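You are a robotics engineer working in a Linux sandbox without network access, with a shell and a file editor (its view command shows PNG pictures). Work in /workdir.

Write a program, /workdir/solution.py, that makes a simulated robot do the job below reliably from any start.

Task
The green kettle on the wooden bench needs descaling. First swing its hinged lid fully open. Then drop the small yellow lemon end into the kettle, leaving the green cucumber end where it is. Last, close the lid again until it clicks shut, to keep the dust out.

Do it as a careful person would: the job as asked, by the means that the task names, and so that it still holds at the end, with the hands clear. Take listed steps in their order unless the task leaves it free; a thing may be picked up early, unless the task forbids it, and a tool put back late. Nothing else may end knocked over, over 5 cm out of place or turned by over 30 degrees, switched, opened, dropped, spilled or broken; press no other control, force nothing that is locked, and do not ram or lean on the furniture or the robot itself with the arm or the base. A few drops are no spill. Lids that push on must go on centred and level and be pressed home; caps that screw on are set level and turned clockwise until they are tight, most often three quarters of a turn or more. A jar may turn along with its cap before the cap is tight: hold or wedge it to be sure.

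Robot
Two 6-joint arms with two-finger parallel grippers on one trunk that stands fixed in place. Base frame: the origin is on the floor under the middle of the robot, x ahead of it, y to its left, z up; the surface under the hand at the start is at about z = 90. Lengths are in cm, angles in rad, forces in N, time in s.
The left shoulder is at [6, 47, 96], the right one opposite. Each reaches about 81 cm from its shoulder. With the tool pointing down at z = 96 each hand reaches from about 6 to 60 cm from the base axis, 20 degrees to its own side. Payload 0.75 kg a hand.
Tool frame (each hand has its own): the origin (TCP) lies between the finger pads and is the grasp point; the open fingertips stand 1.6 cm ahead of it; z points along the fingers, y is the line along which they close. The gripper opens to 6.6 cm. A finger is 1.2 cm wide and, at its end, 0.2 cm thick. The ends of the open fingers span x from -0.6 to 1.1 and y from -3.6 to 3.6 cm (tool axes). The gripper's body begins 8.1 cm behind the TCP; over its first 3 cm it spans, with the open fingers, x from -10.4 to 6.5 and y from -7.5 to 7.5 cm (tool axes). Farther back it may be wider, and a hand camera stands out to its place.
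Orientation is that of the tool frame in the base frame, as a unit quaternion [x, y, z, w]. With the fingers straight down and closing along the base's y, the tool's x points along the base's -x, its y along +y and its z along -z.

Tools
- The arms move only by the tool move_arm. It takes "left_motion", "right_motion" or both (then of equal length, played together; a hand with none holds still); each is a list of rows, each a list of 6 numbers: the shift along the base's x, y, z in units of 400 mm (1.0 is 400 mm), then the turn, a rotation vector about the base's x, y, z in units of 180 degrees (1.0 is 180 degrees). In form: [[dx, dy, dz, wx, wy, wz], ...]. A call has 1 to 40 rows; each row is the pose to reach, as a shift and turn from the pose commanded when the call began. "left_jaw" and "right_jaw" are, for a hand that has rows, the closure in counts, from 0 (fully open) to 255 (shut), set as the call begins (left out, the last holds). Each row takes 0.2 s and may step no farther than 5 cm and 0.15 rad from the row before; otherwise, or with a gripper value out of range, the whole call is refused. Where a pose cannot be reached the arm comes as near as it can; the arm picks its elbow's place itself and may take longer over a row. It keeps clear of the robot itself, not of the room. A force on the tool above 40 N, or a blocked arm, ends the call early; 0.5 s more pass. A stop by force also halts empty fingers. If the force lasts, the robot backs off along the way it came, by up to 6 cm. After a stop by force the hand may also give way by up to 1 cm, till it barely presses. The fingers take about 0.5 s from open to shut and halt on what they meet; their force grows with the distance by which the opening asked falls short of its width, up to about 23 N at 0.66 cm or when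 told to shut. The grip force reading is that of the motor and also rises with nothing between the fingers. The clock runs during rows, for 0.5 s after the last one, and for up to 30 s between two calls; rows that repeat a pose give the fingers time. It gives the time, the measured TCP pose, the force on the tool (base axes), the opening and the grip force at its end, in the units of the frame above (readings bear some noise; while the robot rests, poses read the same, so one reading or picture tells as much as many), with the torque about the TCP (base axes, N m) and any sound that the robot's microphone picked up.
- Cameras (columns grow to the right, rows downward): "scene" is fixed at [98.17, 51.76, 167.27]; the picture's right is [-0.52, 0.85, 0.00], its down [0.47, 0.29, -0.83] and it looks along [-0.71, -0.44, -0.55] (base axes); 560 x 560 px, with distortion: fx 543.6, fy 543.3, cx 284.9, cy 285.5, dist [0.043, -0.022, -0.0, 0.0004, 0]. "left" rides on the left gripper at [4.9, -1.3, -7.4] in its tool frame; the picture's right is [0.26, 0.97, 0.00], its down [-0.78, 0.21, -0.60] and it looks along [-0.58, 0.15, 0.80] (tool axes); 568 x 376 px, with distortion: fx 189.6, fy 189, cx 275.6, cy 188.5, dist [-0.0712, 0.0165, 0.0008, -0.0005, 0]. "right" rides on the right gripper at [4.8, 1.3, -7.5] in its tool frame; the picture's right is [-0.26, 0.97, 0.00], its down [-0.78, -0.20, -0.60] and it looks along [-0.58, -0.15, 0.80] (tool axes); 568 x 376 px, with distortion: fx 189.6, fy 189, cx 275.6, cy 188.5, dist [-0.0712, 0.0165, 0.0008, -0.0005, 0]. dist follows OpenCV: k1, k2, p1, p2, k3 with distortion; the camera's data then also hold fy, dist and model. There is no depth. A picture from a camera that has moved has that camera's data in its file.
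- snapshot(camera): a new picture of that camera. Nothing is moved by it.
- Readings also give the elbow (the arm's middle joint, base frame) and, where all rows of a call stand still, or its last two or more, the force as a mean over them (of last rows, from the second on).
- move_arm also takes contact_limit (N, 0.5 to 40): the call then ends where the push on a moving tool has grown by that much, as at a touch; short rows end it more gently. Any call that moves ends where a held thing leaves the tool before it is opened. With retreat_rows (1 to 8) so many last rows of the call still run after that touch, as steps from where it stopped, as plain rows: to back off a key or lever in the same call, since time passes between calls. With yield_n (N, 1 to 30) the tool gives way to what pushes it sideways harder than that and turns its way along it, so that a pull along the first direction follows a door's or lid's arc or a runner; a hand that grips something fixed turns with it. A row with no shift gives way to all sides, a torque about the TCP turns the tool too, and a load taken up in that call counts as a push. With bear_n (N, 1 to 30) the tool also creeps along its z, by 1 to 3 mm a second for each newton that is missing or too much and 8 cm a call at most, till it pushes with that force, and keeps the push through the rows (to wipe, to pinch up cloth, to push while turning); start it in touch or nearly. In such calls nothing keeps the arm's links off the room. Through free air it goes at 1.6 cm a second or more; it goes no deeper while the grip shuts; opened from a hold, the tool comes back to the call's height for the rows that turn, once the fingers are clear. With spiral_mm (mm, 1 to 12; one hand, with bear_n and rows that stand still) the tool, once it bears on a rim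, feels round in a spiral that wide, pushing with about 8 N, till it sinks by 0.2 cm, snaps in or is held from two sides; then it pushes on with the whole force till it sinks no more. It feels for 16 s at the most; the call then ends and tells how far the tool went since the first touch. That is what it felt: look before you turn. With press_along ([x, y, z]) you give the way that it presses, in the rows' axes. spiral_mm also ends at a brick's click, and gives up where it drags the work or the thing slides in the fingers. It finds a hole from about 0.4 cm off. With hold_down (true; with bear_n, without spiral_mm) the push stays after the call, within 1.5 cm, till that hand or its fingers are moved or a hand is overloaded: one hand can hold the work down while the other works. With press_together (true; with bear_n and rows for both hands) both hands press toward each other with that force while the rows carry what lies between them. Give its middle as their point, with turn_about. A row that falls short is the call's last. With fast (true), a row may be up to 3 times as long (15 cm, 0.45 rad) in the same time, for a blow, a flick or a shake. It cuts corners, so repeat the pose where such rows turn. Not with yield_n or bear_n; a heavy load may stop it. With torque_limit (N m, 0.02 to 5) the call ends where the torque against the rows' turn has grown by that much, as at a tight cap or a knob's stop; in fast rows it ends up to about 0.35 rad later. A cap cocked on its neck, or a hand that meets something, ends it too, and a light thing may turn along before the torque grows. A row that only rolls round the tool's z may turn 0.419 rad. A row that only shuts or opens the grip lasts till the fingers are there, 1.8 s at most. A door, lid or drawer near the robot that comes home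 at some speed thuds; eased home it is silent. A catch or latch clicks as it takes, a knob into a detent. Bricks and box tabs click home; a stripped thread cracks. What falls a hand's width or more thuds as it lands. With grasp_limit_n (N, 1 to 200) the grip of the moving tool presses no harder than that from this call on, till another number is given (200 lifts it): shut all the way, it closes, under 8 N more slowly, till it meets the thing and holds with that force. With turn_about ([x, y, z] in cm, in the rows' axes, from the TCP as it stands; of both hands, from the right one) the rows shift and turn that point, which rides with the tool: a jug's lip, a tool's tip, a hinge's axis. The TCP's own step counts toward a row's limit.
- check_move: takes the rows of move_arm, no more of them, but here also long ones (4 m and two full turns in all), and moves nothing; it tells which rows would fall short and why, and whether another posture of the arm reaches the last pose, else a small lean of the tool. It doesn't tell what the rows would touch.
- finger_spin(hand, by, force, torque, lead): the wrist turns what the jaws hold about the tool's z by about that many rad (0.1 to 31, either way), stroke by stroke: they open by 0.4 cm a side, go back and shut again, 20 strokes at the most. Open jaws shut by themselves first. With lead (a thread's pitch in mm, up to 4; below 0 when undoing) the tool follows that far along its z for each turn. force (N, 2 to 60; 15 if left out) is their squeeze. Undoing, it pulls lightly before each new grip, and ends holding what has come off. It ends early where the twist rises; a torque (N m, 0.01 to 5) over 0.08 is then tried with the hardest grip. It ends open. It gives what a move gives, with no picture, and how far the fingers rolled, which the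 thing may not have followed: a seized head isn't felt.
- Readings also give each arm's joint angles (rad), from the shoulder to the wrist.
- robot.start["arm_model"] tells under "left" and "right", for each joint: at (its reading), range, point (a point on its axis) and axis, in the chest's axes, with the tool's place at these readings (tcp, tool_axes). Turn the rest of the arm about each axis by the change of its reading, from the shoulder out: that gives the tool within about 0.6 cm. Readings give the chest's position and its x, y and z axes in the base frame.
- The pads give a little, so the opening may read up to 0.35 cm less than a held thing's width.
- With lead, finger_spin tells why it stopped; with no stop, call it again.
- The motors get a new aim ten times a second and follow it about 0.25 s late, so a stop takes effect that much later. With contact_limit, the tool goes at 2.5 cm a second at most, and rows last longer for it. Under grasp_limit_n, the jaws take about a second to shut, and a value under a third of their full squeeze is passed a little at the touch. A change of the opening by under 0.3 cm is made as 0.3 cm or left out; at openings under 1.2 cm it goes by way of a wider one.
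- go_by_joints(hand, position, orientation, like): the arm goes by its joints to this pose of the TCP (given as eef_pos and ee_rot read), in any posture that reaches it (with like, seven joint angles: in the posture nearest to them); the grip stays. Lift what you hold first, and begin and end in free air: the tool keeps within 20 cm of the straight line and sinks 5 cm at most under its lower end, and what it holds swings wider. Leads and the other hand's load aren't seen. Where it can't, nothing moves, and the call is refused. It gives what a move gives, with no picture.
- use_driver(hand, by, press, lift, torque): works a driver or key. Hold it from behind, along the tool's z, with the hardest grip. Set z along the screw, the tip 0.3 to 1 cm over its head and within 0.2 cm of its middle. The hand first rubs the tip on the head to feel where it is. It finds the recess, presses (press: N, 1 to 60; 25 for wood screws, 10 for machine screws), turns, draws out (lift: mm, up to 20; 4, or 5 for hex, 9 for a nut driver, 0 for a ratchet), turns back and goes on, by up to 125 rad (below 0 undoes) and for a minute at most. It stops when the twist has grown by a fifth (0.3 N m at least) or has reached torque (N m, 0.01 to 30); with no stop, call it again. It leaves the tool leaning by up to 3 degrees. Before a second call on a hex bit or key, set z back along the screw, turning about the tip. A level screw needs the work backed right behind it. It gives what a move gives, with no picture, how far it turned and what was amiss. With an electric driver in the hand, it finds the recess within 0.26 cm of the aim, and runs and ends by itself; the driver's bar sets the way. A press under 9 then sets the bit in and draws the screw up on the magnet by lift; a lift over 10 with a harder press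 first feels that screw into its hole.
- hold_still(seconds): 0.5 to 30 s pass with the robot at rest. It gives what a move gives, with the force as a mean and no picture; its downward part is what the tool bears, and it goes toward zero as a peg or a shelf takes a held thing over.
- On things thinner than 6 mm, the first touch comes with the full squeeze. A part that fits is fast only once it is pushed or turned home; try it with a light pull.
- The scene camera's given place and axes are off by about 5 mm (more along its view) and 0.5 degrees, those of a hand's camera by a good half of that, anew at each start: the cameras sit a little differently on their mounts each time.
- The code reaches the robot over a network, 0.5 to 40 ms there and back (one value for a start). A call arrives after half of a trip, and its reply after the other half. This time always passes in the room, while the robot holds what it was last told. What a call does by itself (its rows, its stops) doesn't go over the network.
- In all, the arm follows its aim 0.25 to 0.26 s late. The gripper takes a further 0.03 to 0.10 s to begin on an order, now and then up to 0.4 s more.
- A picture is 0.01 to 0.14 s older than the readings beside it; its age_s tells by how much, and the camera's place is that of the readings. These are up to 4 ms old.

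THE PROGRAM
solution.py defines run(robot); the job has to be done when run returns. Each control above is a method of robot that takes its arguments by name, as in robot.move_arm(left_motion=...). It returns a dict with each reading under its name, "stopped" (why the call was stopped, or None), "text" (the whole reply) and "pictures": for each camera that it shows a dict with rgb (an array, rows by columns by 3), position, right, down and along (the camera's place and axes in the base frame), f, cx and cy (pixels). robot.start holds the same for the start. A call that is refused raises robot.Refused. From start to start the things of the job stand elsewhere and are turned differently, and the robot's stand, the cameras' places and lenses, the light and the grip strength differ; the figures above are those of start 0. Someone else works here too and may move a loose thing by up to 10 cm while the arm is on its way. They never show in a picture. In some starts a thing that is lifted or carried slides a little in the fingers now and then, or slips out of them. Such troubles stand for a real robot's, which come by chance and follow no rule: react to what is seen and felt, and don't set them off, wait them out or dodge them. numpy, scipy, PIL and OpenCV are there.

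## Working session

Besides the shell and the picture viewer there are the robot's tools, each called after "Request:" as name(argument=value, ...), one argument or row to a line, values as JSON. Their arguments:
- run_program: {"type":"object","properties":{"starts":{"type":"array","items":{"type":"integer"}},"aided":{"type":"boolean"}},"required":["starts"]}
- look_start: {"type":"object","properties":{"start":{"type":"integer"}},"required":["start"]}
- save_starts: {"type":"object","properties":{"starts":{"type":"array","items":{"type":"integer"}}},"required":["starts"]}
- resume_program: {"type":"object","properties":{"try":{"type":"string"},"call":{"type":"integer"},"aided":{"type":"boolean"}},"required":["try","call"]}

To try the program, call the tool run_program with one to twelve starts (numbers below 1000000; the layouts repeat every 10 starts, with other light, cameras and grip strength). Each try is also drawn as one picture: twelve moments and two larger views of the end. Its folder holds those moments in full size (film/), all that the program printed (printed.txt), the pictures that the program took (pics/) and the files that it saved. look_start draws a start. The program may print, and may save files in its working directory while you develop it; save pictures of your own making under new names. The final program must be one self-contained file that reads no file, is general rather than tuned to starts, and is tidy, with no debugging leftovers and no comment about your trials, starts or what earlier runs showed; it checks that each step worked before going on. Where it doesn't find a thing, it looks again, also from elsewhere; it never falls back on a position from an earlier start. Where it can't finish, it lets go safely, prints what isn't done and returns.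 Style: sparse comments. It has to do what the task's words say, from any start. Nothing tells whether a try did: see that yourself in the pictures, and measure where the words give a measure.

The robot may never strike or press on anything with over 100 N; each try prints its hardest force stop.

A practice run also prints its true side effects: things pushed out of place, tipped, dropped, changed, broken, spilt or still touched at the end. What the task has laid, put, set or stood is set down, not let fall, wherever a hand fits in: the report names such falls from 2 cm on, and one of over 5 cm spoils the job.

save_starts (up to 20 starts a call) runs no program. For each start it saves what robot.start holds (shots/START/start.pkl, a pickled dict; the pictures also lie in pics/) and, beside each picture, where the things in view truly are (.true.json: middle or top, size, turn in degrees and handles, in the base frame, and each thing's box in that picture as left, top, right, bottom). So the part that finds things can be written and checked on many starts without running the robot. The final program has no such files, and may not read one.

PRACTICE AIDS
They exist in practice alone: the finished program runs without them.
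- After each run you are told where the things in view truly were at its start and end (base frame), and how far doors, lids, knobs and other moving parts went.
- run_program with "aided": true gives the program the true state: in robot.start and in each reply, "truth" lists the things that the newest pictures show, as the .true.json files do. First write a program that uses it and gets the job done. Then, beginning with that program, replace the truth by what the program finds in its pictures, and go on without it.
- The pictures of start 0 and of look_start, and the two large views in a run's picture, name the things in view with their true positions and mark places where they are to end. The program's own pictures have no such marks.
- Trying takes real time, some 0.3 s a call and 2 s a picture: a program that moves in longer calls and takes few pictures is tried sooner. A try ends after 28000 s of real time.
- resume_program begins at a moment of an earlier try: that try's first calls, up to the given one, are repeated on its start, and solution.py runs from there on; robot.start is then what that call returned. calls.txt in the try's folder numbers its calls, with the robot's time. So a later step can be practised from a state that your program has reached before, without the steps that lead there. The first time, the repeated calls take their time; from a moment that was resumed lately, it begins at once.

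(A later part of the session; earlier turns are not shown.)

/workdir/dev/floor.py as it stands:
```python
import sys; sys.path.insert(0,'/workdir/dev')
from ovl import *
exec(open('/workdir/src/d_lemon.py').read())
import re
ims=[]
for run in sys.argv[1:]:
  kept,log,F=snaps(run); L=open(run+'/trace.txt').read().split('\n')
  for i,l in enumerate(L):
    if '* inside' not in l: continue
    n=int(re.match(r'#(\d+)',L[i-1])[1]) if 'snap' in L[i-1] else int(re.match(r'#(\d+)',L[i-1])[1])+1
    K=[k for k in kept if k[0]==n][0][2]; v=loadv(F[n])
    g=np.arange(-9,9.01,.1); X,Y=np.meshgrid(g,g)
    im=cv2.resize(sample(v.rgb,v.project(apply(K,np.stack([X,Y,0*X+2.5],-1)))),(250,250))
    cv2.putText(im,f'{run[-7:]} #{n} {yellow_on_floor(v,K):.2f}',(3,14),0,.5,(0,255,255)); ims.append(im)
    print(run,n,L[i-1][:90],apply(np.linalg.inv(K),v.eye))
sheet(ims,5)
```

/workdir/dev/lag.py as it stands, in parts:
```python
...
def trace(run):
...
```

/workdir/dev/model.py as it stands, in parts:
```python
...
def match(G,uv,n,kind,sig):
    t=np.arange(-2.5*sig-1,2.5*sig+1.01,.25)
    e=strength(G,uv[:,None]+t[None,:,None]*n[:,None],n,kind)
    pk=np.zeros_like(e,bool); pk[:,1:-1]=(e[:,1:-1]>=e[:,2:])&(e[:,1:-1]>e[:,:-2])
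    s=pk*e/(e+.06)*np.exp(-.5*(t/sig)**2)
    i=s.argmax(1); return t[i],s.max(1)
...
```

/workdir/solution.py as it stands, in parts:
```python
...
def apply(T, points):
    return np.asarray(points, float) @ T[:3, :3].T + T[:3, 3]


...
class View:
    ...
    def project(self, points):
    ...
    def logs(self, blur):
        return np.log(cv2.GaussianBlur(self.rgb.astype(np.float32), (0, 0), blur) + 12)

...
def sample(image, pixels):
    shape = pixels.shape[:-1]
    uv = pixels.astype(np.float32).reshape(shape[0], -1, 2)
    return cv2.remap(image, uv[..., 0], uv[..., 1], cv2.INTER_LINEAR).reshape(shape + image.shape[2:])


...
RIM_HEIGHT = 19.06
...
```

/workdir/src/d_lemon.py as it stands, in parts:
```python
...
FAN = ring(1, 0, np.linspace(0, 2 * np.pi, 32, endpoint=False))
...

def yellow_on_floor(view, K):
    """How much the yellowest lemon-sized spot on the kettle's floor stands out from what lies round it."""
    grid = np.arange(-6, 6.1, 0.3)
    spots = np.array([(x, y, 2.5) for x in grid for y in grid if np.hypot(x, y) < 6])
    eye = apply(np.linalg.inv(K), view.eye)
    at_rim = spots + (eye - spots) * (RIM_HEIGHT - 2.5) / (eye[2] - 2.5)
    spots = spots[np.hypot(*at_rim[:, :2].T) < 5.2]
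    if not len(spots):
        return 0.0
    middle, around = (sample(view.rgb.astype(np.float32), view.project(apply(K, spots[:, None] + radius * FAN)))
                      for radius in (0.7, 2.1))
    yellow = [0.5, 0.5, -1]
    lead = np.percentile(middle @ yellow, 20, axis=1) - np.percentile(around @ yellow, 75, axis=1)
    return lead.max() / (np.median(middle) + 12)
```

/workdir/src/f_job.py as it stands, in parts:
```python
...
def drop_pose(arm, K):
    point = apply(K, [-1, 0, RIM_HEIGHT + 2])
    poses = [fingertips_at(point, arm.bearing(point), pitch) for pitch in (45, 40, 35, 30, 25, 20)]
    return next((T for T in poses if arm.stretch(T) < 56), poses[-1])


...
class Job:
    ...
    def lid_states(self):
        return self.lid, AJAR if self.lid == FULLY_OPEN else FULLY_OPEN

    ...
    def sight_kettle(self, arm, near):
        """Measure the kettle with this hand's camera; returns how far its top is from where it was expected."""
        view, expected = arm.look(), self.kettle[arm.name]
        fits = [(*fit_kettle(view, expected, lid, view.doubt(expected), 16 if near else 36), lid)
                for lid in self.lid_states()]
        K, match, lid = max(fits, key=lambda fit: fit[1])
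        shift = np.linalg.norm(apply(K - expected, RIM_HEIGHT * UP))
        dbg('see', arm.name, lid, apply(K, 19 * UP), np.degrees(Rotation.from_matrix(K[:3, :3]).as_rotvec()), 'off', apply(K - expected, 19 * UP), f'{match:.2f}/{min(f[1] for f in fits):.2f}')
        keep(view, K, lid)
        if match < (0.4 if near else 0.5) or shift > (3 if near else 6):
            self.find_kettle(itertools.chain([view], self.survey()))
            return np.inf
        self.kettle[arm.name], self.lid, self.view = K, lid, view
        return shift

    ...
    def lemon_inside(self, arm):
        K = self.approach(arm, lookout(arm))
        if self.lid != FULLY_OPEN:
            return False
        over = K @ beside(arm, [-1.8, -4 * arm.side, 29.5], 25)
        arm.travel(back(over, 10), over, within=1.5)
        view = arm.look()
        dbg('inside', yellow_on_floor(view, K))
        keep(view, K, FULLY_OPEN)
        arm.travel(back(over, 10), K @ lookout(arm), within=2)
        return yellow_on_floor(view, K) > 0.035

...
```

```bash
cd /workdir; python3 - <<'EOF'
import re
p='src/d_lemon.py'; s=open(p).read()
i=s.index('def yellow_on_floor')
s=s[:i]+'''def disc_on_floor(view, K):
    """How clearly a lemon-sized disc, darker or yellower than what lies round it, shows on the kettle's floor."""
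    grid = np.arange(-6, 6.1, 0.2)
    spots = np.array([(x, y, 2.5) for x in grid for y in grid if np.hypot(x, y) < 6])
    eye = apply(np.linalg.inv(K), view.eye)
    at_rim = spots + (eye - spots) * (RIM_HEIGHT - 2.5) / (eye[2] - 2.5)
    spots = spots[np.hypot(*at_rim[:, :2].T) < 5.2]
    if not len(spots):
        return 0.0
    blue = view.logs(0.7) @ np.float32([-1, -1, 3])
    inner, outer = (sample(blue, view.project(apply(K, spots[:, None] + radius * FAN))) for radius in (0.9, 1.7))
    return np.percentile(outer - inner, 20, axis=1).max()


'''
open(p,'w').write(s)
p='src/f_job.py'; s=open(p).read()
s=s.replace("yellow_on_floor(view, K) > 0.035","disc_on_floor(view, K) > 0.08").replace("yellow_on_floor","disc_on_floor")
s=s.replace("point = apply(K, [-1, 0, RIM_HEIGHT + 2])","point = apply(K, [-1.8, 0.7 * arm.side, RIM_HEIGHT + 2])")
open(p,'w').write(s)
EOF
sed -i 's/yellow_on_floor/disc_on_floor/' dev/floor.py; sh src/build.sh; cat src/build.sh; python3 -c "import ast;ast.parse(open('solution.py').read())"
```

```text
cd /workdir/src; cat a_geo.py b_cam.py c_kettle.py d_lemon.py e_arm.py f_job.py z_debug.py > ../solution.py
```

Request:
run_program(
  starts=[7,8,9,10,12,14],
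  aided=true,
)

```text
start 7: the program ran to its end; ended at 170 s after 112 calls; force stops 2, the hardest at 40 N; side effects: none; picture: runs/019_start7/film.png
truly, at the start (base frame, cm): kettle lid middle [46.6, -1.0, 109.9], turned to -0.0 degrees (shut 0.0, open 82.0); lemon end middle [40.2, 16.5, 90.9], turned -96.0 degrees; kettle middle [49.4, -1.0, 99.8], turned 0.0 degrees; coffee bean tin middle [39.0, 61.0, 95.0], turned -90.0 degrees; cucumber end middle [40.0, 25.4, 90.9], turned 90.0 degrees; kitchen scale tare button middle [56.4, 53.5, 91.9], slid to -0.0 (shut 0.0, open 0.2); pasta drying rack middle [37.0, -79.0, 105.0], turned 0.0 degrees; washed lettuce leaf middle [59.0, -44.8, 92.7], turned 1.0 degrees; washed lettuce leaf middle [59.0, -52.6, 92.7], turned 7.0 degrees; beech board middle [59.0, -45.0, 90.7], turned -90.0 degrees; washed lettuce leaf middle [59.0, -37.0, 92.7], turned -5.0 degrees; orange half middle [63.0, 38.0, 93.0], turned 90.0 degrees; pasta dough piece middle [54.5, -25.5, 90.8], turned -95.0 degrees; orange half middle [63.0, 30.0, 93.0], turned 90.0 degrees; kitchen scale middle [65.0, 59.0, 90.9], turned -90.0 degrees
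truly, at the end (base frame, cm): kettle lid middle [46.6, -1.0, 109.9], turned to -0.0 degrees (shut 0.0, open 82.0); lemon end middle [46.0, -2.3, 92.3], turned -113.0 degrees; kettle middle [49.4, -1.0, 99.8], turned 0.0 degrees; cucumber end middle [40.0, 25.4, 90.9], turned 90.0 degrees; kettle switch middle [51.8, -10.7, 92.2], turned to 0.0 degrees (shut 0.0, open 14.0); pasta dough piece middle [54.5, -15.0, 90.8], turned -86.0 degrees; pasta dough piece middle [54.5, -25.5, 90.8], turned -95.0 degrees; juice glass middle [59.0, 19.5, 94.8], turned -90.0 degrees; washed lettuce leaf middle [59.0, -37.0, 92.7], turned -5.0 degrees; ground beef ball middle [67.2, -17.0, 92.8], turned -97.0 degrees; ground beef ball middle [69.6, -21.6, 92.9], turned -103.0 degrees; lid middle [73.0, 19.5, 110.3], turned -90.0 degrees; small plate middle [70.0, -18.0, 90.9], turned -90.0 degrees; orange half middle [63.0, 30.0, 93.0], turned 90.0 degrees; washed lettuce leaf middle [59.0, -44.8, 92.7], turned 1.0 degrees; ground beef ball middle [72.6, -17.3, 92.5], turned -78.0 degrees
truly, parts that move: kettle lid turns from 0 (shut) to 82 (open) degrees: -0 at the start, -0 to 82 on the way, -0 at the end; kitchen scale tare button slides from 0 (shut) to 2 (open) mm: -0 at the start, -0 to -0 on the way, -0 at the end; coffee mill wheel turns from 0 (shut) to 360 (open) degrees: -0 at the start, -0 to -0 on the way, -0 at the end; citrus press ram slides from 0 (shut) to 94 (open) mm: 0 at the start, 0 to 0 on the way, 0 at the end; kettle switch turns from 0 (shut) to 14 (open) degrees: -0 at the start, -0 to -0 on the way, 0 at the end; patty press handle turns from 0 (shut) to 104 (open) degrees: -0 at the start, -0 to -0 on the way, -0 at the end; soda maker head turns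 from 0 (shut) to 100 (open) degrees: 99.9 at the start, 99.9 to 99.9 on the way, 99.9 at the end

start 8: the program ran to its end; ended at 170 s after 113 calls; force stops 3, the hardest at 40 N; side effects: none; picture: runs/019_start8/film.png
truly, at the start (base frame, cm): kettle lid middle [46.6, 4.0, 109.9], turned to -0.0 degrees (shut 0.0, open 82.0); lemon end middle [38.6, 15.3, 90.9], turned -13.0 degrees; kettle middle [49.4, 4.0, 99.8], turned 0.0 degrees; cucumber end middle [31.1, 37.0, 90.9], turned 90.0 degrees; coffee bean tin middle [39.0, 66.0, 95.0], turned -90.0 degrees; pasta drying rack middle [37.0, -74.0, 105.0], turned 0.0 degrees; washed lettuce leaf middle [59.0, -47.6, 92.7], turned 7.0 degrees; kitchen scale tare button middle [56.4, 58.5, 91.9], slid to -0.0 (shut 0.0, open 0.2); washed lettuce leaf middle [59.0, -39.8, 92.7], turned 1.0 degrees; beech board middle [59.0, -40.0, 90.7], turned -90.0 degrees; washed lettuce leaf middle [59.0, -32.0, 92.7], turned -5.0 degrees; orange half middle [63.0, 43.0, 93.0], turned 90.0 degrees; orange half middle [63.0, 35.0, 93.0], turned 90.0 degrees; juice glass middle [59.0, 24.5, 94.8], turned -90.0 degrees; pasta dough piece middle [54.5, -20.5, 90.8], turned -95.0 degrees
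truly, at the end (base frame, cm): kettle lid middle [46.9, 4.0, 109.9], turned to -0.0 degrees (shut 0.0, open 82.0); kettle middle [49.7, 3.8, 99.8], turned -2.0 degrees; kettle switch middle [51.8, -5.9, 92.2], turned to 0.0 degrees (shut 0.0, open 14.0); juice glass middle [59.0, 24.5, 94.8], turned -90.0 degrees; pasta dough piece middle [54.5, -10.0, 90.8], turned -86.0 degrees; cucumber end middle [31.1, 37.0, 90.9], turned 90.0 degrees; lid middle [73.0, 24.5, 110.3], turned -90.0 degrees; pasta dough piece middle [54.5, -20.5, 90.8], turned -95.0 degrees; orange half middle [63.0, 35.0, 93.0], turned 90.0 degrees; ground beef ball middle [67.2, -12.0, 92.8], turned -97.0 degrees; soda bottle middle [73.0, 24.5, 100.4], turned -90.0 degrees; washed lettuce leaf middle [59.0, -32.0, 92.7], turned -5.0 degrees; ground beef ball middle [69.6, -16.6, 92.9], turned -103.0 degrees; orange half middle [63.0, 43.0, 93.0], turned 90.0 degrees; patty press handle middle [76.9, 10.0, 103.7], turned to -0.0 degrees (shut 0.0, open 104.0); small plate middle [70.0, -13.0, 90.9], turned -90.0 degrees
truly, parts that move: kettle lid turns from 0 (shut) to 82 (open) degrees: -0 at the start, -0 to 82 on the way, -0 at the end; kitchen scale tare button slides from 0 (shut) to 2 (open) mm: -0 at the start, -0 to -0 on the way, -0 at the end; citrus press ram slides from 0 (shut) to 94 (open) mm: 0 at the start, 0 to 0 on the way, 0 at the end; coffee mill wheel turns from 0 (shut) to 360 (open) degrees: -0 at the start, -0 to -0 on the way, -0 at the end; patty press handle turns from 0 (shut) to 104 (open) degrees: -0 at the start, -0 to -0 on the way, -0 at the end; kettle switch turns from 0 (shut) to 14 (open) degrees: -0 at the start, -0 to -0 on the way, 0 at the end; soda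 maker head turns from 0 (shut) to 100 (open) degrees: 99.9 at the start, 99.9 to 99.9 on the way, 99.9 at the end

start 9: the program ran to its end; ended at 155 s after 106 calls; force stops 2, the hardest at 40 N; side effects: none; picture: runs/019_start9/film.png
truly, at the start (base frame, cm): kettle lid middle [46.6, -1.0, 109.9], turned to -0.0 degrees (shut 0.0, open 82.0); lemon end middle [32.9, 23.5, 90.9], turned -166.0 degrees; kettle middle [49.4, -1.0, 99.8], turned 0.0 degrees; coffee bean tin middle [39.0, 61.0, 95.0], turned -90.0 degrees; cucumber end middle [40.0, 28.4, 90.9], turned 90.0 degrees; kitchen scale tare button middle [56.4, 53.5, 91.9], slid to -0.0 (shut 0.0, open 0.2); pasta drying rack middle [37.0, -79.0, 105.0], turned 0.0 degrees; washed lettuce leaf middle [59.0, -44.8, 92.7], turned 1.0 degrees; washed lettuce leaf middle [59.0, -52.6, 92.7], turned 7.0 degrees; beech board middle [59.0, -45.0, 90.7], turned -90.0 degrees; washed lettuce leaf middle [59.0, -37.0, 92.7], turned -5.0 degrees; pasta dough piece middle [54.5, -25.5, 90.8], turned -95.0 degrees; orange half middle [63.0, 38.0, 93.0], turned 90.0 degrees; kitchen scale middle [65.0, 59.0, 90.9], turned -90.0 degrees
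truly, at the end (base frame, cm): kettle lid middle [46.6, -1.0, 109.9], turned to -0.0 degrees (shut 0.0, open 82.0); lemon end middle [46.2, -1.6, 92.3], turned 177.0 degrees; kettle middle [49.4, -1.1, 99.8], turned 0.0 degrees; cucumber end middle [40.0, 28.4, 90.9], turned 90.0 degrees; kettle switch middle [51.8, -10.7, 92.2], turned to 0.0 degrees (shut 0.0, open 14.0); pasta dough piece middle [54.5, -25.5, 90.8], turned -95.0 degrees; pasta dough piece middle [54.5, -15.0, 90.8], turned -86.0 degrees; juice glass middle [59.0, 19.5, 94.8], turned -90.0 degrees; washed lettuce leaf middle [59.0, -37.0, 92.7], turned -5.0 degrees; ground beef ball middle [67.2, -17.0, 92.8], turned -97.0 degrees; ground beef ball middle [69.6, -21.6, 92.9], turned -103.0 degrees; lid middle [73.0, 19.5, 110.3], turned -90.0 degrees; washed lettuce leaf middle [59.0, -44.8, 92.7], turned 1.0 degrees; small plate middle [70.0, -18.0, 90.9], turned -90.0 degrees; orange half middle [63.0, 30.0, 93.0], turned 90.0 degrees; ground beef ball middle [72.6, -17.3, 92.5], turned -78.0 degrees
truly, parts that move: kettle lid turns from 0 (shut) to 82 (open) degrees: -0 at the start, -0 to 82 on the way, -0 at the end; kitchen scale tare button slides from 0 (shut) to 2 (open) mm: -0 at the start, -0 to -0 on the way, -0 at the end; kettle switch turns from 0 (shut) to 14 (open) degrees: -0 at the start, -0 to -0 on the way, 0 at the end; patty press handle turns from 0 (shut) to 104 (open) degrees: -0 at the start, -0 to -0 on the way, -0 at the end

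start 10: the program ran to its end; ended at 166 s after 111 calls; force stops 0; side effects: none; picture: runs/019_start10/film.png
truly, at the start (base frame, cm): kettle lid middle [46.6, -1.0, 109.9], turned to -0.0 degrees (shut 0.0, open 82.0); lemon end middle [46.9, 11.2, 90.9], turned -73.0 degrees; kettle middle [49.4, -1.0, 99.8], turned 0.0 degrees; coffee bean tin middle [39.0, 61.0, 95.0], turned -90.0 degrees; cucumber end middle [40.0, 35.2, 90.9], turned 90.0 degrees; kitchen scale tare button middle [56.4, 53.5, 91.9], slid to -0.0 (shut 0.0, open 0.2); pasta drying rack middle [37.0, -79.0, 105.0], turned 0.0 degrees; washed lettuce leaf middle [59.0, -44.8, 92.7], turned 1.0 degrees; washed lettuce leaf middle [59.0, -52.6, 92.7], turned 7.0 degrees; beech board middle [59.0, -45.0, 90.7], turned -90.0 degrees; washed lettuce leaf middle [59.0, -37.0, 92.7], turned -5.0 degrees; pasta dough piece middle [54.5, -25.5, 90.8], turned -95.0 degrees; orange half middle [63.0, 38.0, 93.0], turned 90.0 degrees; orange half middle [63.0, 30.0, 93.0], turned 90.0 degrees; kitchen scale middle [65.0, 59.0, 90.9], turned -90.0 degrees
truly, at the end (base frame, cm): kettle lid middle [46.6, -1.0, 109.9], turned to -0.0 degrees (shut 0.0, open 82.0); lemon end middle [45.5, -1.5, 92.3], turned -69.0 degrees; kettle middle [49.4, -1.1, 99.8], turned -1.0 degrees; kettle switch middle [51.7, -10.8, 92.2], turned to 0.0 degrees (shut 0.0, open 14.0); pasta dough piece middle [54.5, -25.5, 90.8], turned -95.0 degrees; pasta dough piece middle [54.5, -15.0, 90.8], turned -86.0 degrees; cucumber end middle [40.0, 35.2, 90.9], turned 90.0 degrees; juice glass middle [59.0, 19.5, 94.8], turned -90.0 degrees; washed lettuce leaf middle [59.0, -37.0, 92.7],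 turned -5.0 degrees; ground beef ball middle [67.2, -17.0, 92.8], turned -97.0 degrees; ground beef ball middle [69.6, -21.6, 92.9], turned -103.0 degrees; lid middle [73.0, 19.5, 110.3], turned -90.0 degrees; washed lettuce leaf middle [59.0, -44.8, 92.7], turned 1.0 degrees; small plate middle [70.0, -18.0, 90.9], turned -90.0 degrees; orange half middle [63.0, 30.0, 93.0], turned 90.0 degrees; ground beef ball middle [72.6, -17.3, 92.5], turned -78.0 degrees
truly, parts that move: kettle lid turns from 0 (shut) to 82 (open) degrees: -0 at the start, -0 to 82 on the way, -0 at the end; kitchen scale tare button slides from 0 (shut) to 2 (open) mm: -0 at the start, -0 to -0 on the way, -0 at the end; coffee mill wheel turns from 0 (shut) to 360 (open) degrees: -0 at the start, -0 to -0 on the way, -0 at the end; citrus press ram slides from 0 (shut) to 94 (open) mm: 0 at the start, 0 to 0 on the way, 0 at the end; kettle switch turns from 0 (shut) to 14 (open) degrees: -0 at the start, -0 to -0 on the way, 0 at the end; patty press handle turns from 0 (shut) to 104 (open) degrees: -0 at the start, -0 to -0 on the way, -0 at the end; front pasta drum turns from 0 (shut) to 360 (open) degrees: -0 at the start, -0 to -0 on the way, -0 at the end

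start 12: the program ran to its end; ended at 162 s after 112 calls; force stops 1, the hardest at 40 N; side effects: none; picture: runs/019_start12/film.png
truly, at the start (base frame, cm): kettle lid middle [46.6, 4.0, 109.9], turned to -0.0 degrees (shut 0.0, open 82.0); lemon end middle [34.4, 18.2, 90.9], turned -87.0 degrees; kettle middle [49.4, 4.0, 99.8], turned 0.0 degrees; coffee bean tin middle [39.0, 66.0, 95.0], turned -90.0 degrees; cucumber end middle [40.0, 30.0, 90.9], turned 90.0 degrees; pasta drying rack middle [37.0, -74.0, 105.0], turned 0.0 degrees; washed lettuce leaf middle [59.0, -47.6, 92.7], turned 7.0 degrees; kitchen scale tare button middle [56.4, 58.5, 91.9], slid to -0.0 (shut 0.0, open 0.2); washed lettuce leaf middle [59.0, -39.8, 92.7], turned 1.0 degrees; beech board middle [59.0, -40.0, 90.7], turned -90.0 degrees; orange half middle [63.0, 43.0, 93.0], turned 90.0 degrees; orange half middle [63.0, 35.0, 93.0], turned 90.0 degrees; juice glass middle [59.0, 24.5, 94.8], turned -90.0 degrees; pasta dough piece middle [54.5, -20.5, 90.8], turned -95.0 degrees
truly, at the end (base frame, cm): kettle lid middle [46.7, 4.0, 109.9], turned to -0.0 degrees (shut 0.0, open 82.0); kettle middle [49.5, 3.9, 99.8], turned 0.0 degrees; cucumber end middle [40.0, 30.0, 90.9], turned 90.0 degrees; kettle switch middle [51.8, -5.7, 92.2], turned to 0.0 degrees (shut 0.0, open 14.0); juice glass middle [59.0, 24.5, 94.8], turned -90.0 degrees; pasta dough piece middle [54.5, -10.0, 90.8], turned -86.0 degrees; lid middle [73.0, 24.5, 110.3], turned -90.0 degrees; pasta dough piece middle [54.5, -20.5, 90.8], turned -95.0 degrees; orange half middle [63.0, 35.0, 93.0], turned 90.0 degrees; ground beef ball middle [67.2, -12.0, 92.8], turned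 -97.0 degrees; washed lettuce leaf middle [59.0, -32.0, 92.7], turned -5.0 degrees; soda bottle middle [73.0, 24.5, 100.4], turned -90.0 degrees; ground beef ball middle [69.6, -16.6, 92.9], turned -103.0 degrees; orange half middle [63.0, 43.0, 93.0], turned 90.0 degrees; patty press handle middle [76.9, 10.0, 103.7], turned to -0.0 degrees (shut 0.0, open 104.0); small plate middle [70.0, -13.0, 90.9], turned -90.0 degrees
truly, parts that move: kettle lid turns from 0 (shut) to 82 (open) degrees: -0 at the start, -0 to 82 on the way, -0 at the end; kitchen scale tare button slides from 0 (shut) to 2 (open) mm: -0 at the start, -0 to -0 on the way, -0 at the end; citrus press ram slides from 0 (shut) to 94 (open) mm: 0 at the start, 0 to 0 on the way, 0 at the end; coffee mill wheel turns from 0 (shut) to 360 (open) degrees: -0 at the start, -0 to -0 on the way, -0 at the end; patty press handle turns from 0 (shut) to 104 (open) degrees: -0 at the start, -0 to -0 on the way, -0 at the end; kettle switch turns from 0 (shut) to 14 (open) degrees: -0 at the start, -0 to -0 on the way, 0 at the end

start 14: the program ran to its end; ended at 158 s after 107 calls; force stops 0; side effects: none; picture: runs/019_start14/film.png
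truly, at the start (base frame, cm): kettle lid middle [46.6, -11.0, 109.9], turned to -0.0 degrees (shut 0.0, open 82.0); lemon end middle [33.9, 17.8, 90.9], turned 15.0 degrees; kettle middle [49.4, -11.0, 99.8], turned 0.0 degrees; coffee bean tin middle [39.0, 51.0, 95.0], turned -90.0 degrees; cucumber end middle [40.0, 30.8, 90.9], turned 90.0 degrees; kitchen scale tare button middle [56.4, 43.5, 91.9], slid to -0.0 (shut 0.0, open 0.2); pasta dough piece middle [54.5, -35.5, 90.8], turned -95.0 degrees; washed lettuce leaf middle [59.0, -47.0, 92.7], turned -5.0 degrees; washed lettuce leaf middle [59.0, -54.8, 92.7], turned 1.0 degrees; beech board middle [59.0, -55.0, 90.7], turned -90.0 degrees; washed lettuce leaf middle [59.0, -62.6, 92.7], turned 7.0 degrees; pasta dough piece middle [54.5, -25.0, 90.8], turned -86.0 degrees; kettle switch middle [51.8, -20.7, 92.2], turned to -0.0 degrees (shut 0.0, open 14.0); kitchen scale middle [65.0, 49.0, 90.9], turned -90.0 degrees; orange half middle [63.0, 28.0, 93.0], turned 90.0 degrees
truly, at the end (base frame, cm): kettle lid middle [46.6, -11.1, 109.9], turned to -0.0 degrees (shut 0.0, open 82.0); kettle middle [49.4, -11.2, 99.8], turned -1.0 degrees; juice glass middle [59.0, 9.5, 94.8], turned -90.0 degrees; lid middle [73.0, 9.5, 110.3], turned -90.0 degrees; kettle switch middle [51.6, -20.9, 92.2], turned to 0.0 degrees (shut 0.0, open 14.0); pasta dough piece middle [54.5, -35.5, 90.8], turned -95.0 degrees; pasta dough piece middle [54.5, -25.0, 90.8], turned -86.0 degrees; orange half middle [63.0, 20.0, 93.0], turned 90.0 degrees; washed lettuce leaf middle [59.0, -47.0, 92.7], turned -5.0 degrees; soda bottle middle [73.0, 9.5, 100.4], turned -90.0 degrees; ground beef ball middle [67.2, -27.0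, 92.8], turned -97.0 degrees; cucumber end middle [40.0, 30.8, 90.9], turned 90.0 degrees; patty press handle middle [76.9, -5.0, 103.7], turned to -0.0 degrees (shut 0.0, open 104.0); ground beef ball middle [69.6, -31.6, 92.9], turned -103.0 degrees; patty press middle [67.0, -5.0, 91.8], turned -90.0 degrees; orange half middle [63.0, 28.0, 93.0], turned 90.0 degrees
truly, parts that move: kettle lid turns from 0 (shut) to 82 (open) degrees: -0 at the start, -0 to 82 on the way, -0 at the end; kitchen scale tare button slides from 0 (shut) to 2 (open) mm: -0 at the start, -0 to -0 on the way, -0 at the end; kettle switch turns from 0 (shut) to 14 (open) degrees: -0 at the start, -0 to -0 on the way, 0 at the end; patty press handle turns from 0 (shut) to 104 (open) degrees: -0 at the start, -0 to -0 on the way, -0 at the end
```

```bash
cd /workdir; cat > dev/sum.py <<'EOF'
import sys,re,os
# one-line summaries of runs
for run in sys.argv[1:]:
    L=open(run+'/trace.txt').read().split('\n'); out=[]; n=0; sees=[]; last=''
    for l in L:
        m=re.match(r'#(\d+)',l)
        if m: n=int(m[1])
        l2=re.sub(r'(\d\.\d\d)\d+',r'\1',l); l2=re.sub(r' +',' ',l2).replace('[ ','[').replace(' ]',']')
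        if 'stopped' in l:
            out.append(f"#{n}STOP({'40N' if 'force on the tool' in l else 'left' if 'left the tool' in l else l[l.index('stopped'):][:70]})")
        if 'heard' in l: out.append(f"#{n}"+re.search(r'heard: ([^\']*)',l)[1])
        if l.startswith('  * pull'): last=l2[3:]
        elif l.startswith('  * swing'): lastsw=l2[3:]
        elif l.startswith('  * see'):
            m=re.search(r'(\S+)/(\S+)$',l); sees.append((float(m[1]),float(m[2])))
        elif l.startswith('  * lemon'):
            if 'False' in l: out.append(f'#{n}nolemon')
        elif l.startswith(('  * resync','  * holder')): pass
        elif l.startswith('  * '):
            if l.startswith('  * ease'): out.append(last)
            out.append(l2[3:])
    pr=open(run+'/printed.txt').read().strip()
    print(run[5:],f'n={n}',f'minmatch {min(s[0] for s in sees):.2f} minlead {min(s[0]-s[1] for s in sees):.2f} |' if sees else '','; '.join(out),('PRINTED: '+pr[-300:]) if pr else '')
EOF
python3 dev/sum.py runs/019_*; for s in 7 8 9 12; do grep -B1 -A1 "stopped" runs/019_start$s/trace.txt | cut -c1-100; echo; done
```

```text
019_start10 n=111 minmatch 0.46 minlead 0.06 | search scene 0.0 0.71; knob [0.86 -0.4 -0.11] 1.75; pull 18 2.7 1.75; ease to 2; grasp [-0.06 0.14 -0.09] 2.5; in hand 0.77; #76thud; inside 0.67; ajar angle 2.5; #105click; press 8; final angle 0.0 
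019_start12 n=112 minmatch 0.48 minlead 0.04 | search scene 0.0 0.69; knob [0.62 0.32 -0.02] 1.7; pull 18 3.5 1.7; ease to 2; #38STOP(40N); grasp [-0.31 -0.19 -0.05] 2.72; in hand 0.75; #72thud; inside 1.09; ajar angle 3.0; #106click; press 16; final angle 0.0 
019_start14 n=107 minmatch 0.49 minlead 0.04 | search scene 0.0 0.73; knob [-0.02 0.03 0.06] 1.86; pull 16 3.3 1.86; ease to 9; grasp [-0.01 -0.43 -0.1] 2.51; in hand 0.85; #65thud; inside 0.04; ajar angle 2.5; #101click; press 12; final angle 0.0 
019_start7 n=112 minmatch 0.49 minlead 0.04 | search scene 0.0 0.67; knob [0.08 -0.08 -0.22] 1.81; pull 12 3.8 1.81; ease to 2; #39STOP(40N); #42STOP(40N); grasp [-0.11 0.07 0.12] 2.59; in hand 0.84; #76thud; inside 0.53; ajar angle 3.0; #106click; press 12; final angle 0.0 
019_start8 n=113 minmatch 0.53 minlead 0.02 | search scene 0.0 0.74; knob [1.07 0.04 -0.24] 1.89; pull 18 3.6 1.89; ease to 2; #34STOP(40N); #37STOP(40N); #40STOP(40N); grasp [-0.14 0.02 0.04] 2.59; in hand 0.69; #74thud; inside 1.51; ajar angle 3.0; #107click; press 12; final angle 0.0 
019_start9 n=106 minmatch 0.48 minlead 0.05 | search scene 0.0 0.72; knob [0.15 -0.04 0.03] 1.81; pull 16 2.9 1.81; ease to 2; #35STOP(40N); #38STOP(40N); grasp [-0.19 -0.37 -0.07] 2.65; in hand 0.74; #69thud; inside 0.60; ajar angle 2.5; #100click; press 16; final angle 0.0 
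#38 snap scene lid 80.9; lem [40.2, 16.5, 90.9] -96.0; ket [49.4, -1.1, 99.8] 0.0
#39 move r [ 54.09  -0.8  118.25] F [-5. -4. -2.] op 1.84 stopped in row 4 (right hand): the force o
  * swing 82.0 84.8 58.97533178471514 1.84
--
#41 move l [ 40.14  -1.16 110.05] F [ 14. -11.  30.] op 0.0  
#42 move r [ 54.15  -0.71 118.22] F [21.  9.  6.] op 1.84 stopped in row 4 (right hand): the force o
  * swing 85.0 85.4 59.14803200287731 1.84

#33 snap scene lid 68.9; lem [38.6, 15.3, 90.9] -13.0; ket [49.5, 4.0, 99.8] 1.0
#34 move l [ 52.92   1.27 115.95] F [2. 0. 1.] op 1.85 stopped in row 12 (left hand): the force on t
  * swing 79.0 82.8 58.59297333468413 1.85
--
#36 move r [ 39.35   4.34 110.71] F [-2. -2. 18.] op 0.0  
#37 move l [ 52.92   1.07 115.97] F [ 9. -6.  4.] op 1.85 stopped in row 4 (left hand): the force on
  * swing 82.0 82.8 58.69275570909025 1.85
--
#39 move r [ 39.39   4.34 110.71] F [ 4.  3. 21.] op 0.0  
#40 move l [ 53.06   1.04 115.96] F [14. -8.  5.] op 1.81 stopped in row 3 (left hand): the force on
  * swing 85.0 83.8 58.83054033175187 1.81

#34 snap scene lid 81.0; lem [32.9, 23.5, 90.9] -166.0; ket [49.4, -1.1, 99.8] -1.0
#35 move r [ 52.75   0.7  117.  ] F [-12.  -8.  -5.] op 1.81 stopped in row 4 (right hand): the forc
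  * swing 82.0 84.9 58.78276314370614 1.81
--
#37 move l [ 39.62  -1.19 110.69] F [ 5. -7. 24.] op 0.0  
#38 move r [ 52.77   0.76 117.01] F [3. 1. 0.] op 1.81 stopped in row 3 (right hand): the force on t
  * swing 85.0 85.1 58.904176372246816 1.81

#37 snap scene lid 82.0; lem [34.4, 18.2, 90.9] -87.0; ket [49.4, 3.9, 99.8] 0.0
#38 move l [ 54.88   3.01 118.51] F [14. -7.  5.] op 1.7 stopped in row 4 (left hand): the force on 
  * swing 85.0 81.1 58.18914835428206 1.7
```

```bash
cd /workdir; for r in runs/018_* runs/019_*; do echo -n "${r:5}: "; grep -E "^  \* see" $r/trace.txt | sed -E 's/^  \* see (.)[a-z]* ([0-9]+)\.[0-9].* ([0-9.]+)\/([0-9.]+)$/\1\2:\3\/\4/; s/0\././g' | tr '\n' ' '; echo; done
```

```text
018_start1: l0:.63/.51 r0:.57/.48 r0:.59/.45 l0:.64/.51 l0:.51/.39 r0:.55/.49 r0:.48/.37 r82:.62/.53 r82:.61/.52 l82:.66/.55 r82:.62/.52 r82:.62/.52 l82:.66/.56 r82:.63/.54 r82:.63/.52 r82:.64/.51 r82:.60/.58 r2:.57/.48 r2:.57/.48 r2:.48/.36 r0:.50/.38 
018_start3: r0:.66/.51 l0:.65/.51 l0:.67/.53 l0:.54/.46 r0:.63/.57 r0:.54/.48 r82:.70/.59 r82:.70/.58 l82:.68/.58 r82:.70/.57 l82:.70/.54 r82:.70/.57 r82:.70/.57 l82:.70/.57 r82:.69/.58 r82:.70/.58 r82:.69/.57 r82:.66/.65 r2:.64/.51 r2:.64/.52 r2:.53/.41 r0:.56/.41 
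018_start5: l0:.70/.54 r0:.59/.46 r0:.58/.45 r0:.47/.36 l0:.65/.55 l0:.51/.44 l82:.74/.65 r82:.63/.51 l82:.70/.59 r82:.62/.52 l82:.71/.57 l82:.74/.59 l82:.75/.57 l82:.69/.62 l2:.70/.55 l2:.71/.54 l2:.55/.46 l0:.57/.45 
018_start6: r0:.59/.46 l0:.66/.49 l0:.69/.53 l0:.55/.48 r0:.56/.48 r0:.47/.40 r82:.66/.56 r82:.66/.51 l82:.70/.56 r82:.67/.54 r82:.67/.53 l82:.73/.59 r82:.66/.53 r82:.66/.53 r82:.66/.54 r82:.62/.56 r2:.58/.49 r2:.59/.47 r2:.47/.36 r0:.49/.37 
019_start10: l0:.68/.57 r0:.59/.48 r0:.60/.48 l0:.72/.57 l0:.56/.48 r0:.58/.50 r0:.49/.36 r82:.65/.55 r82:.64/.53 l82:.72/.60 r82:.66/.54 r82:.64/.52 r82:.65/.54 r82:.64/.50 r82:.63/.57 r2:.57/.43 r2:.57/.46 r2:.46/.36 r0:.48/.40 
019_start12: l0:.63/.48 r0:.67/.49 r0:.66/.49 r0:.52/.38 l0:.59/.50 l0:.51/.40 l82:.65/.59 r82:.69/.55 l82:.64/.52 r82:.69/.57 l82:.64/.53 l82:.66/.53 l82:.67/.53 l82:.62/.57 l2:.60/.48 l2:.61/.48 l2:.50/.45 l0:.48/.44 
019_start14: r0:.62/.50 l0:.63/.53 l0:.63/.55 l0:.52/.45 r0:.59/.53 r0:.51/.41 r82:.65/.56 r82:.64/.53 l82:.74/.55 r82:.64/.53 r82:.65/.54 l82:.68/.61 r82:.66/.56 r82:.65/.54 r82:.65/.56 r82:.64/.60 r2:.61/.48 r2:.61/.48 r2:.49/.39 r0:.52/.41 
019_start7: l0:.69/.53 r0:.63/.50 r0:.64/.47 l0:.69/.53 l0:.54/.47 r0:.56/.46 r0:.51/.38 r82:.67/.57 r82:.68/.54 l82:.68/.56 r82:.69/.56 r82:.69/.55 r82:.69/.54 r82:.68/.53 r82:.63/.59 r2:.62/.49 r2:.61/.48 r2:.49/.39 r0:.49/.41 
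019_start8: l0:.68/.54 r0:.67/.52 r0:.68/.52 r0:.53/.39 l0:.65/.53 l0:.55/.41 l82:.74/.64 r82:.71/.60 l82:.73/.61 r82:.71/.59 l82:.61/.54 l82:.68/.59 l82:.69/.57 l82:.69/.67 l2:.68/.57 l2:.68/.52 l2:.54/.43 l0:.55/.42 
019_start9: r0:.61/.49 l0:.70/.55 l0:.70/.55 l0:.55/.47 r0:.58/.52 r0:.50/.39 r82:.68/.57 r82:.68/.54 l82:.71/.60 r82:.69/.53 r82:.68/.53 r82:.68/.52 r82:.68/.56 r82:.64/.59 r2:.61/.49 r2:.62/.51 r2:.48/.35 r0:.48/.41 
```

```bash
cd /workdir; python3 - <<'EOF'
p='src/f_job.py'; s=open(p).read()
s=s.replace("""                for lid in self.lid_states()]
        K, match, lid = max(fits""","""                for lid in ([self.lid] if near else self.lid_states())]
        K, match, lid = max(fits""")
open(p,'w').write(s)
EOF
sed -i 's/minlead {min(s\[0\]-s\[1\] for s in sees):.2f}/minlead {min([s[0]-s[1] for s in sees if s[0]!=s[1]]+[9]):.2f}/' dev/sum.py; sh src/build.sh
```

```text
(no output)
```

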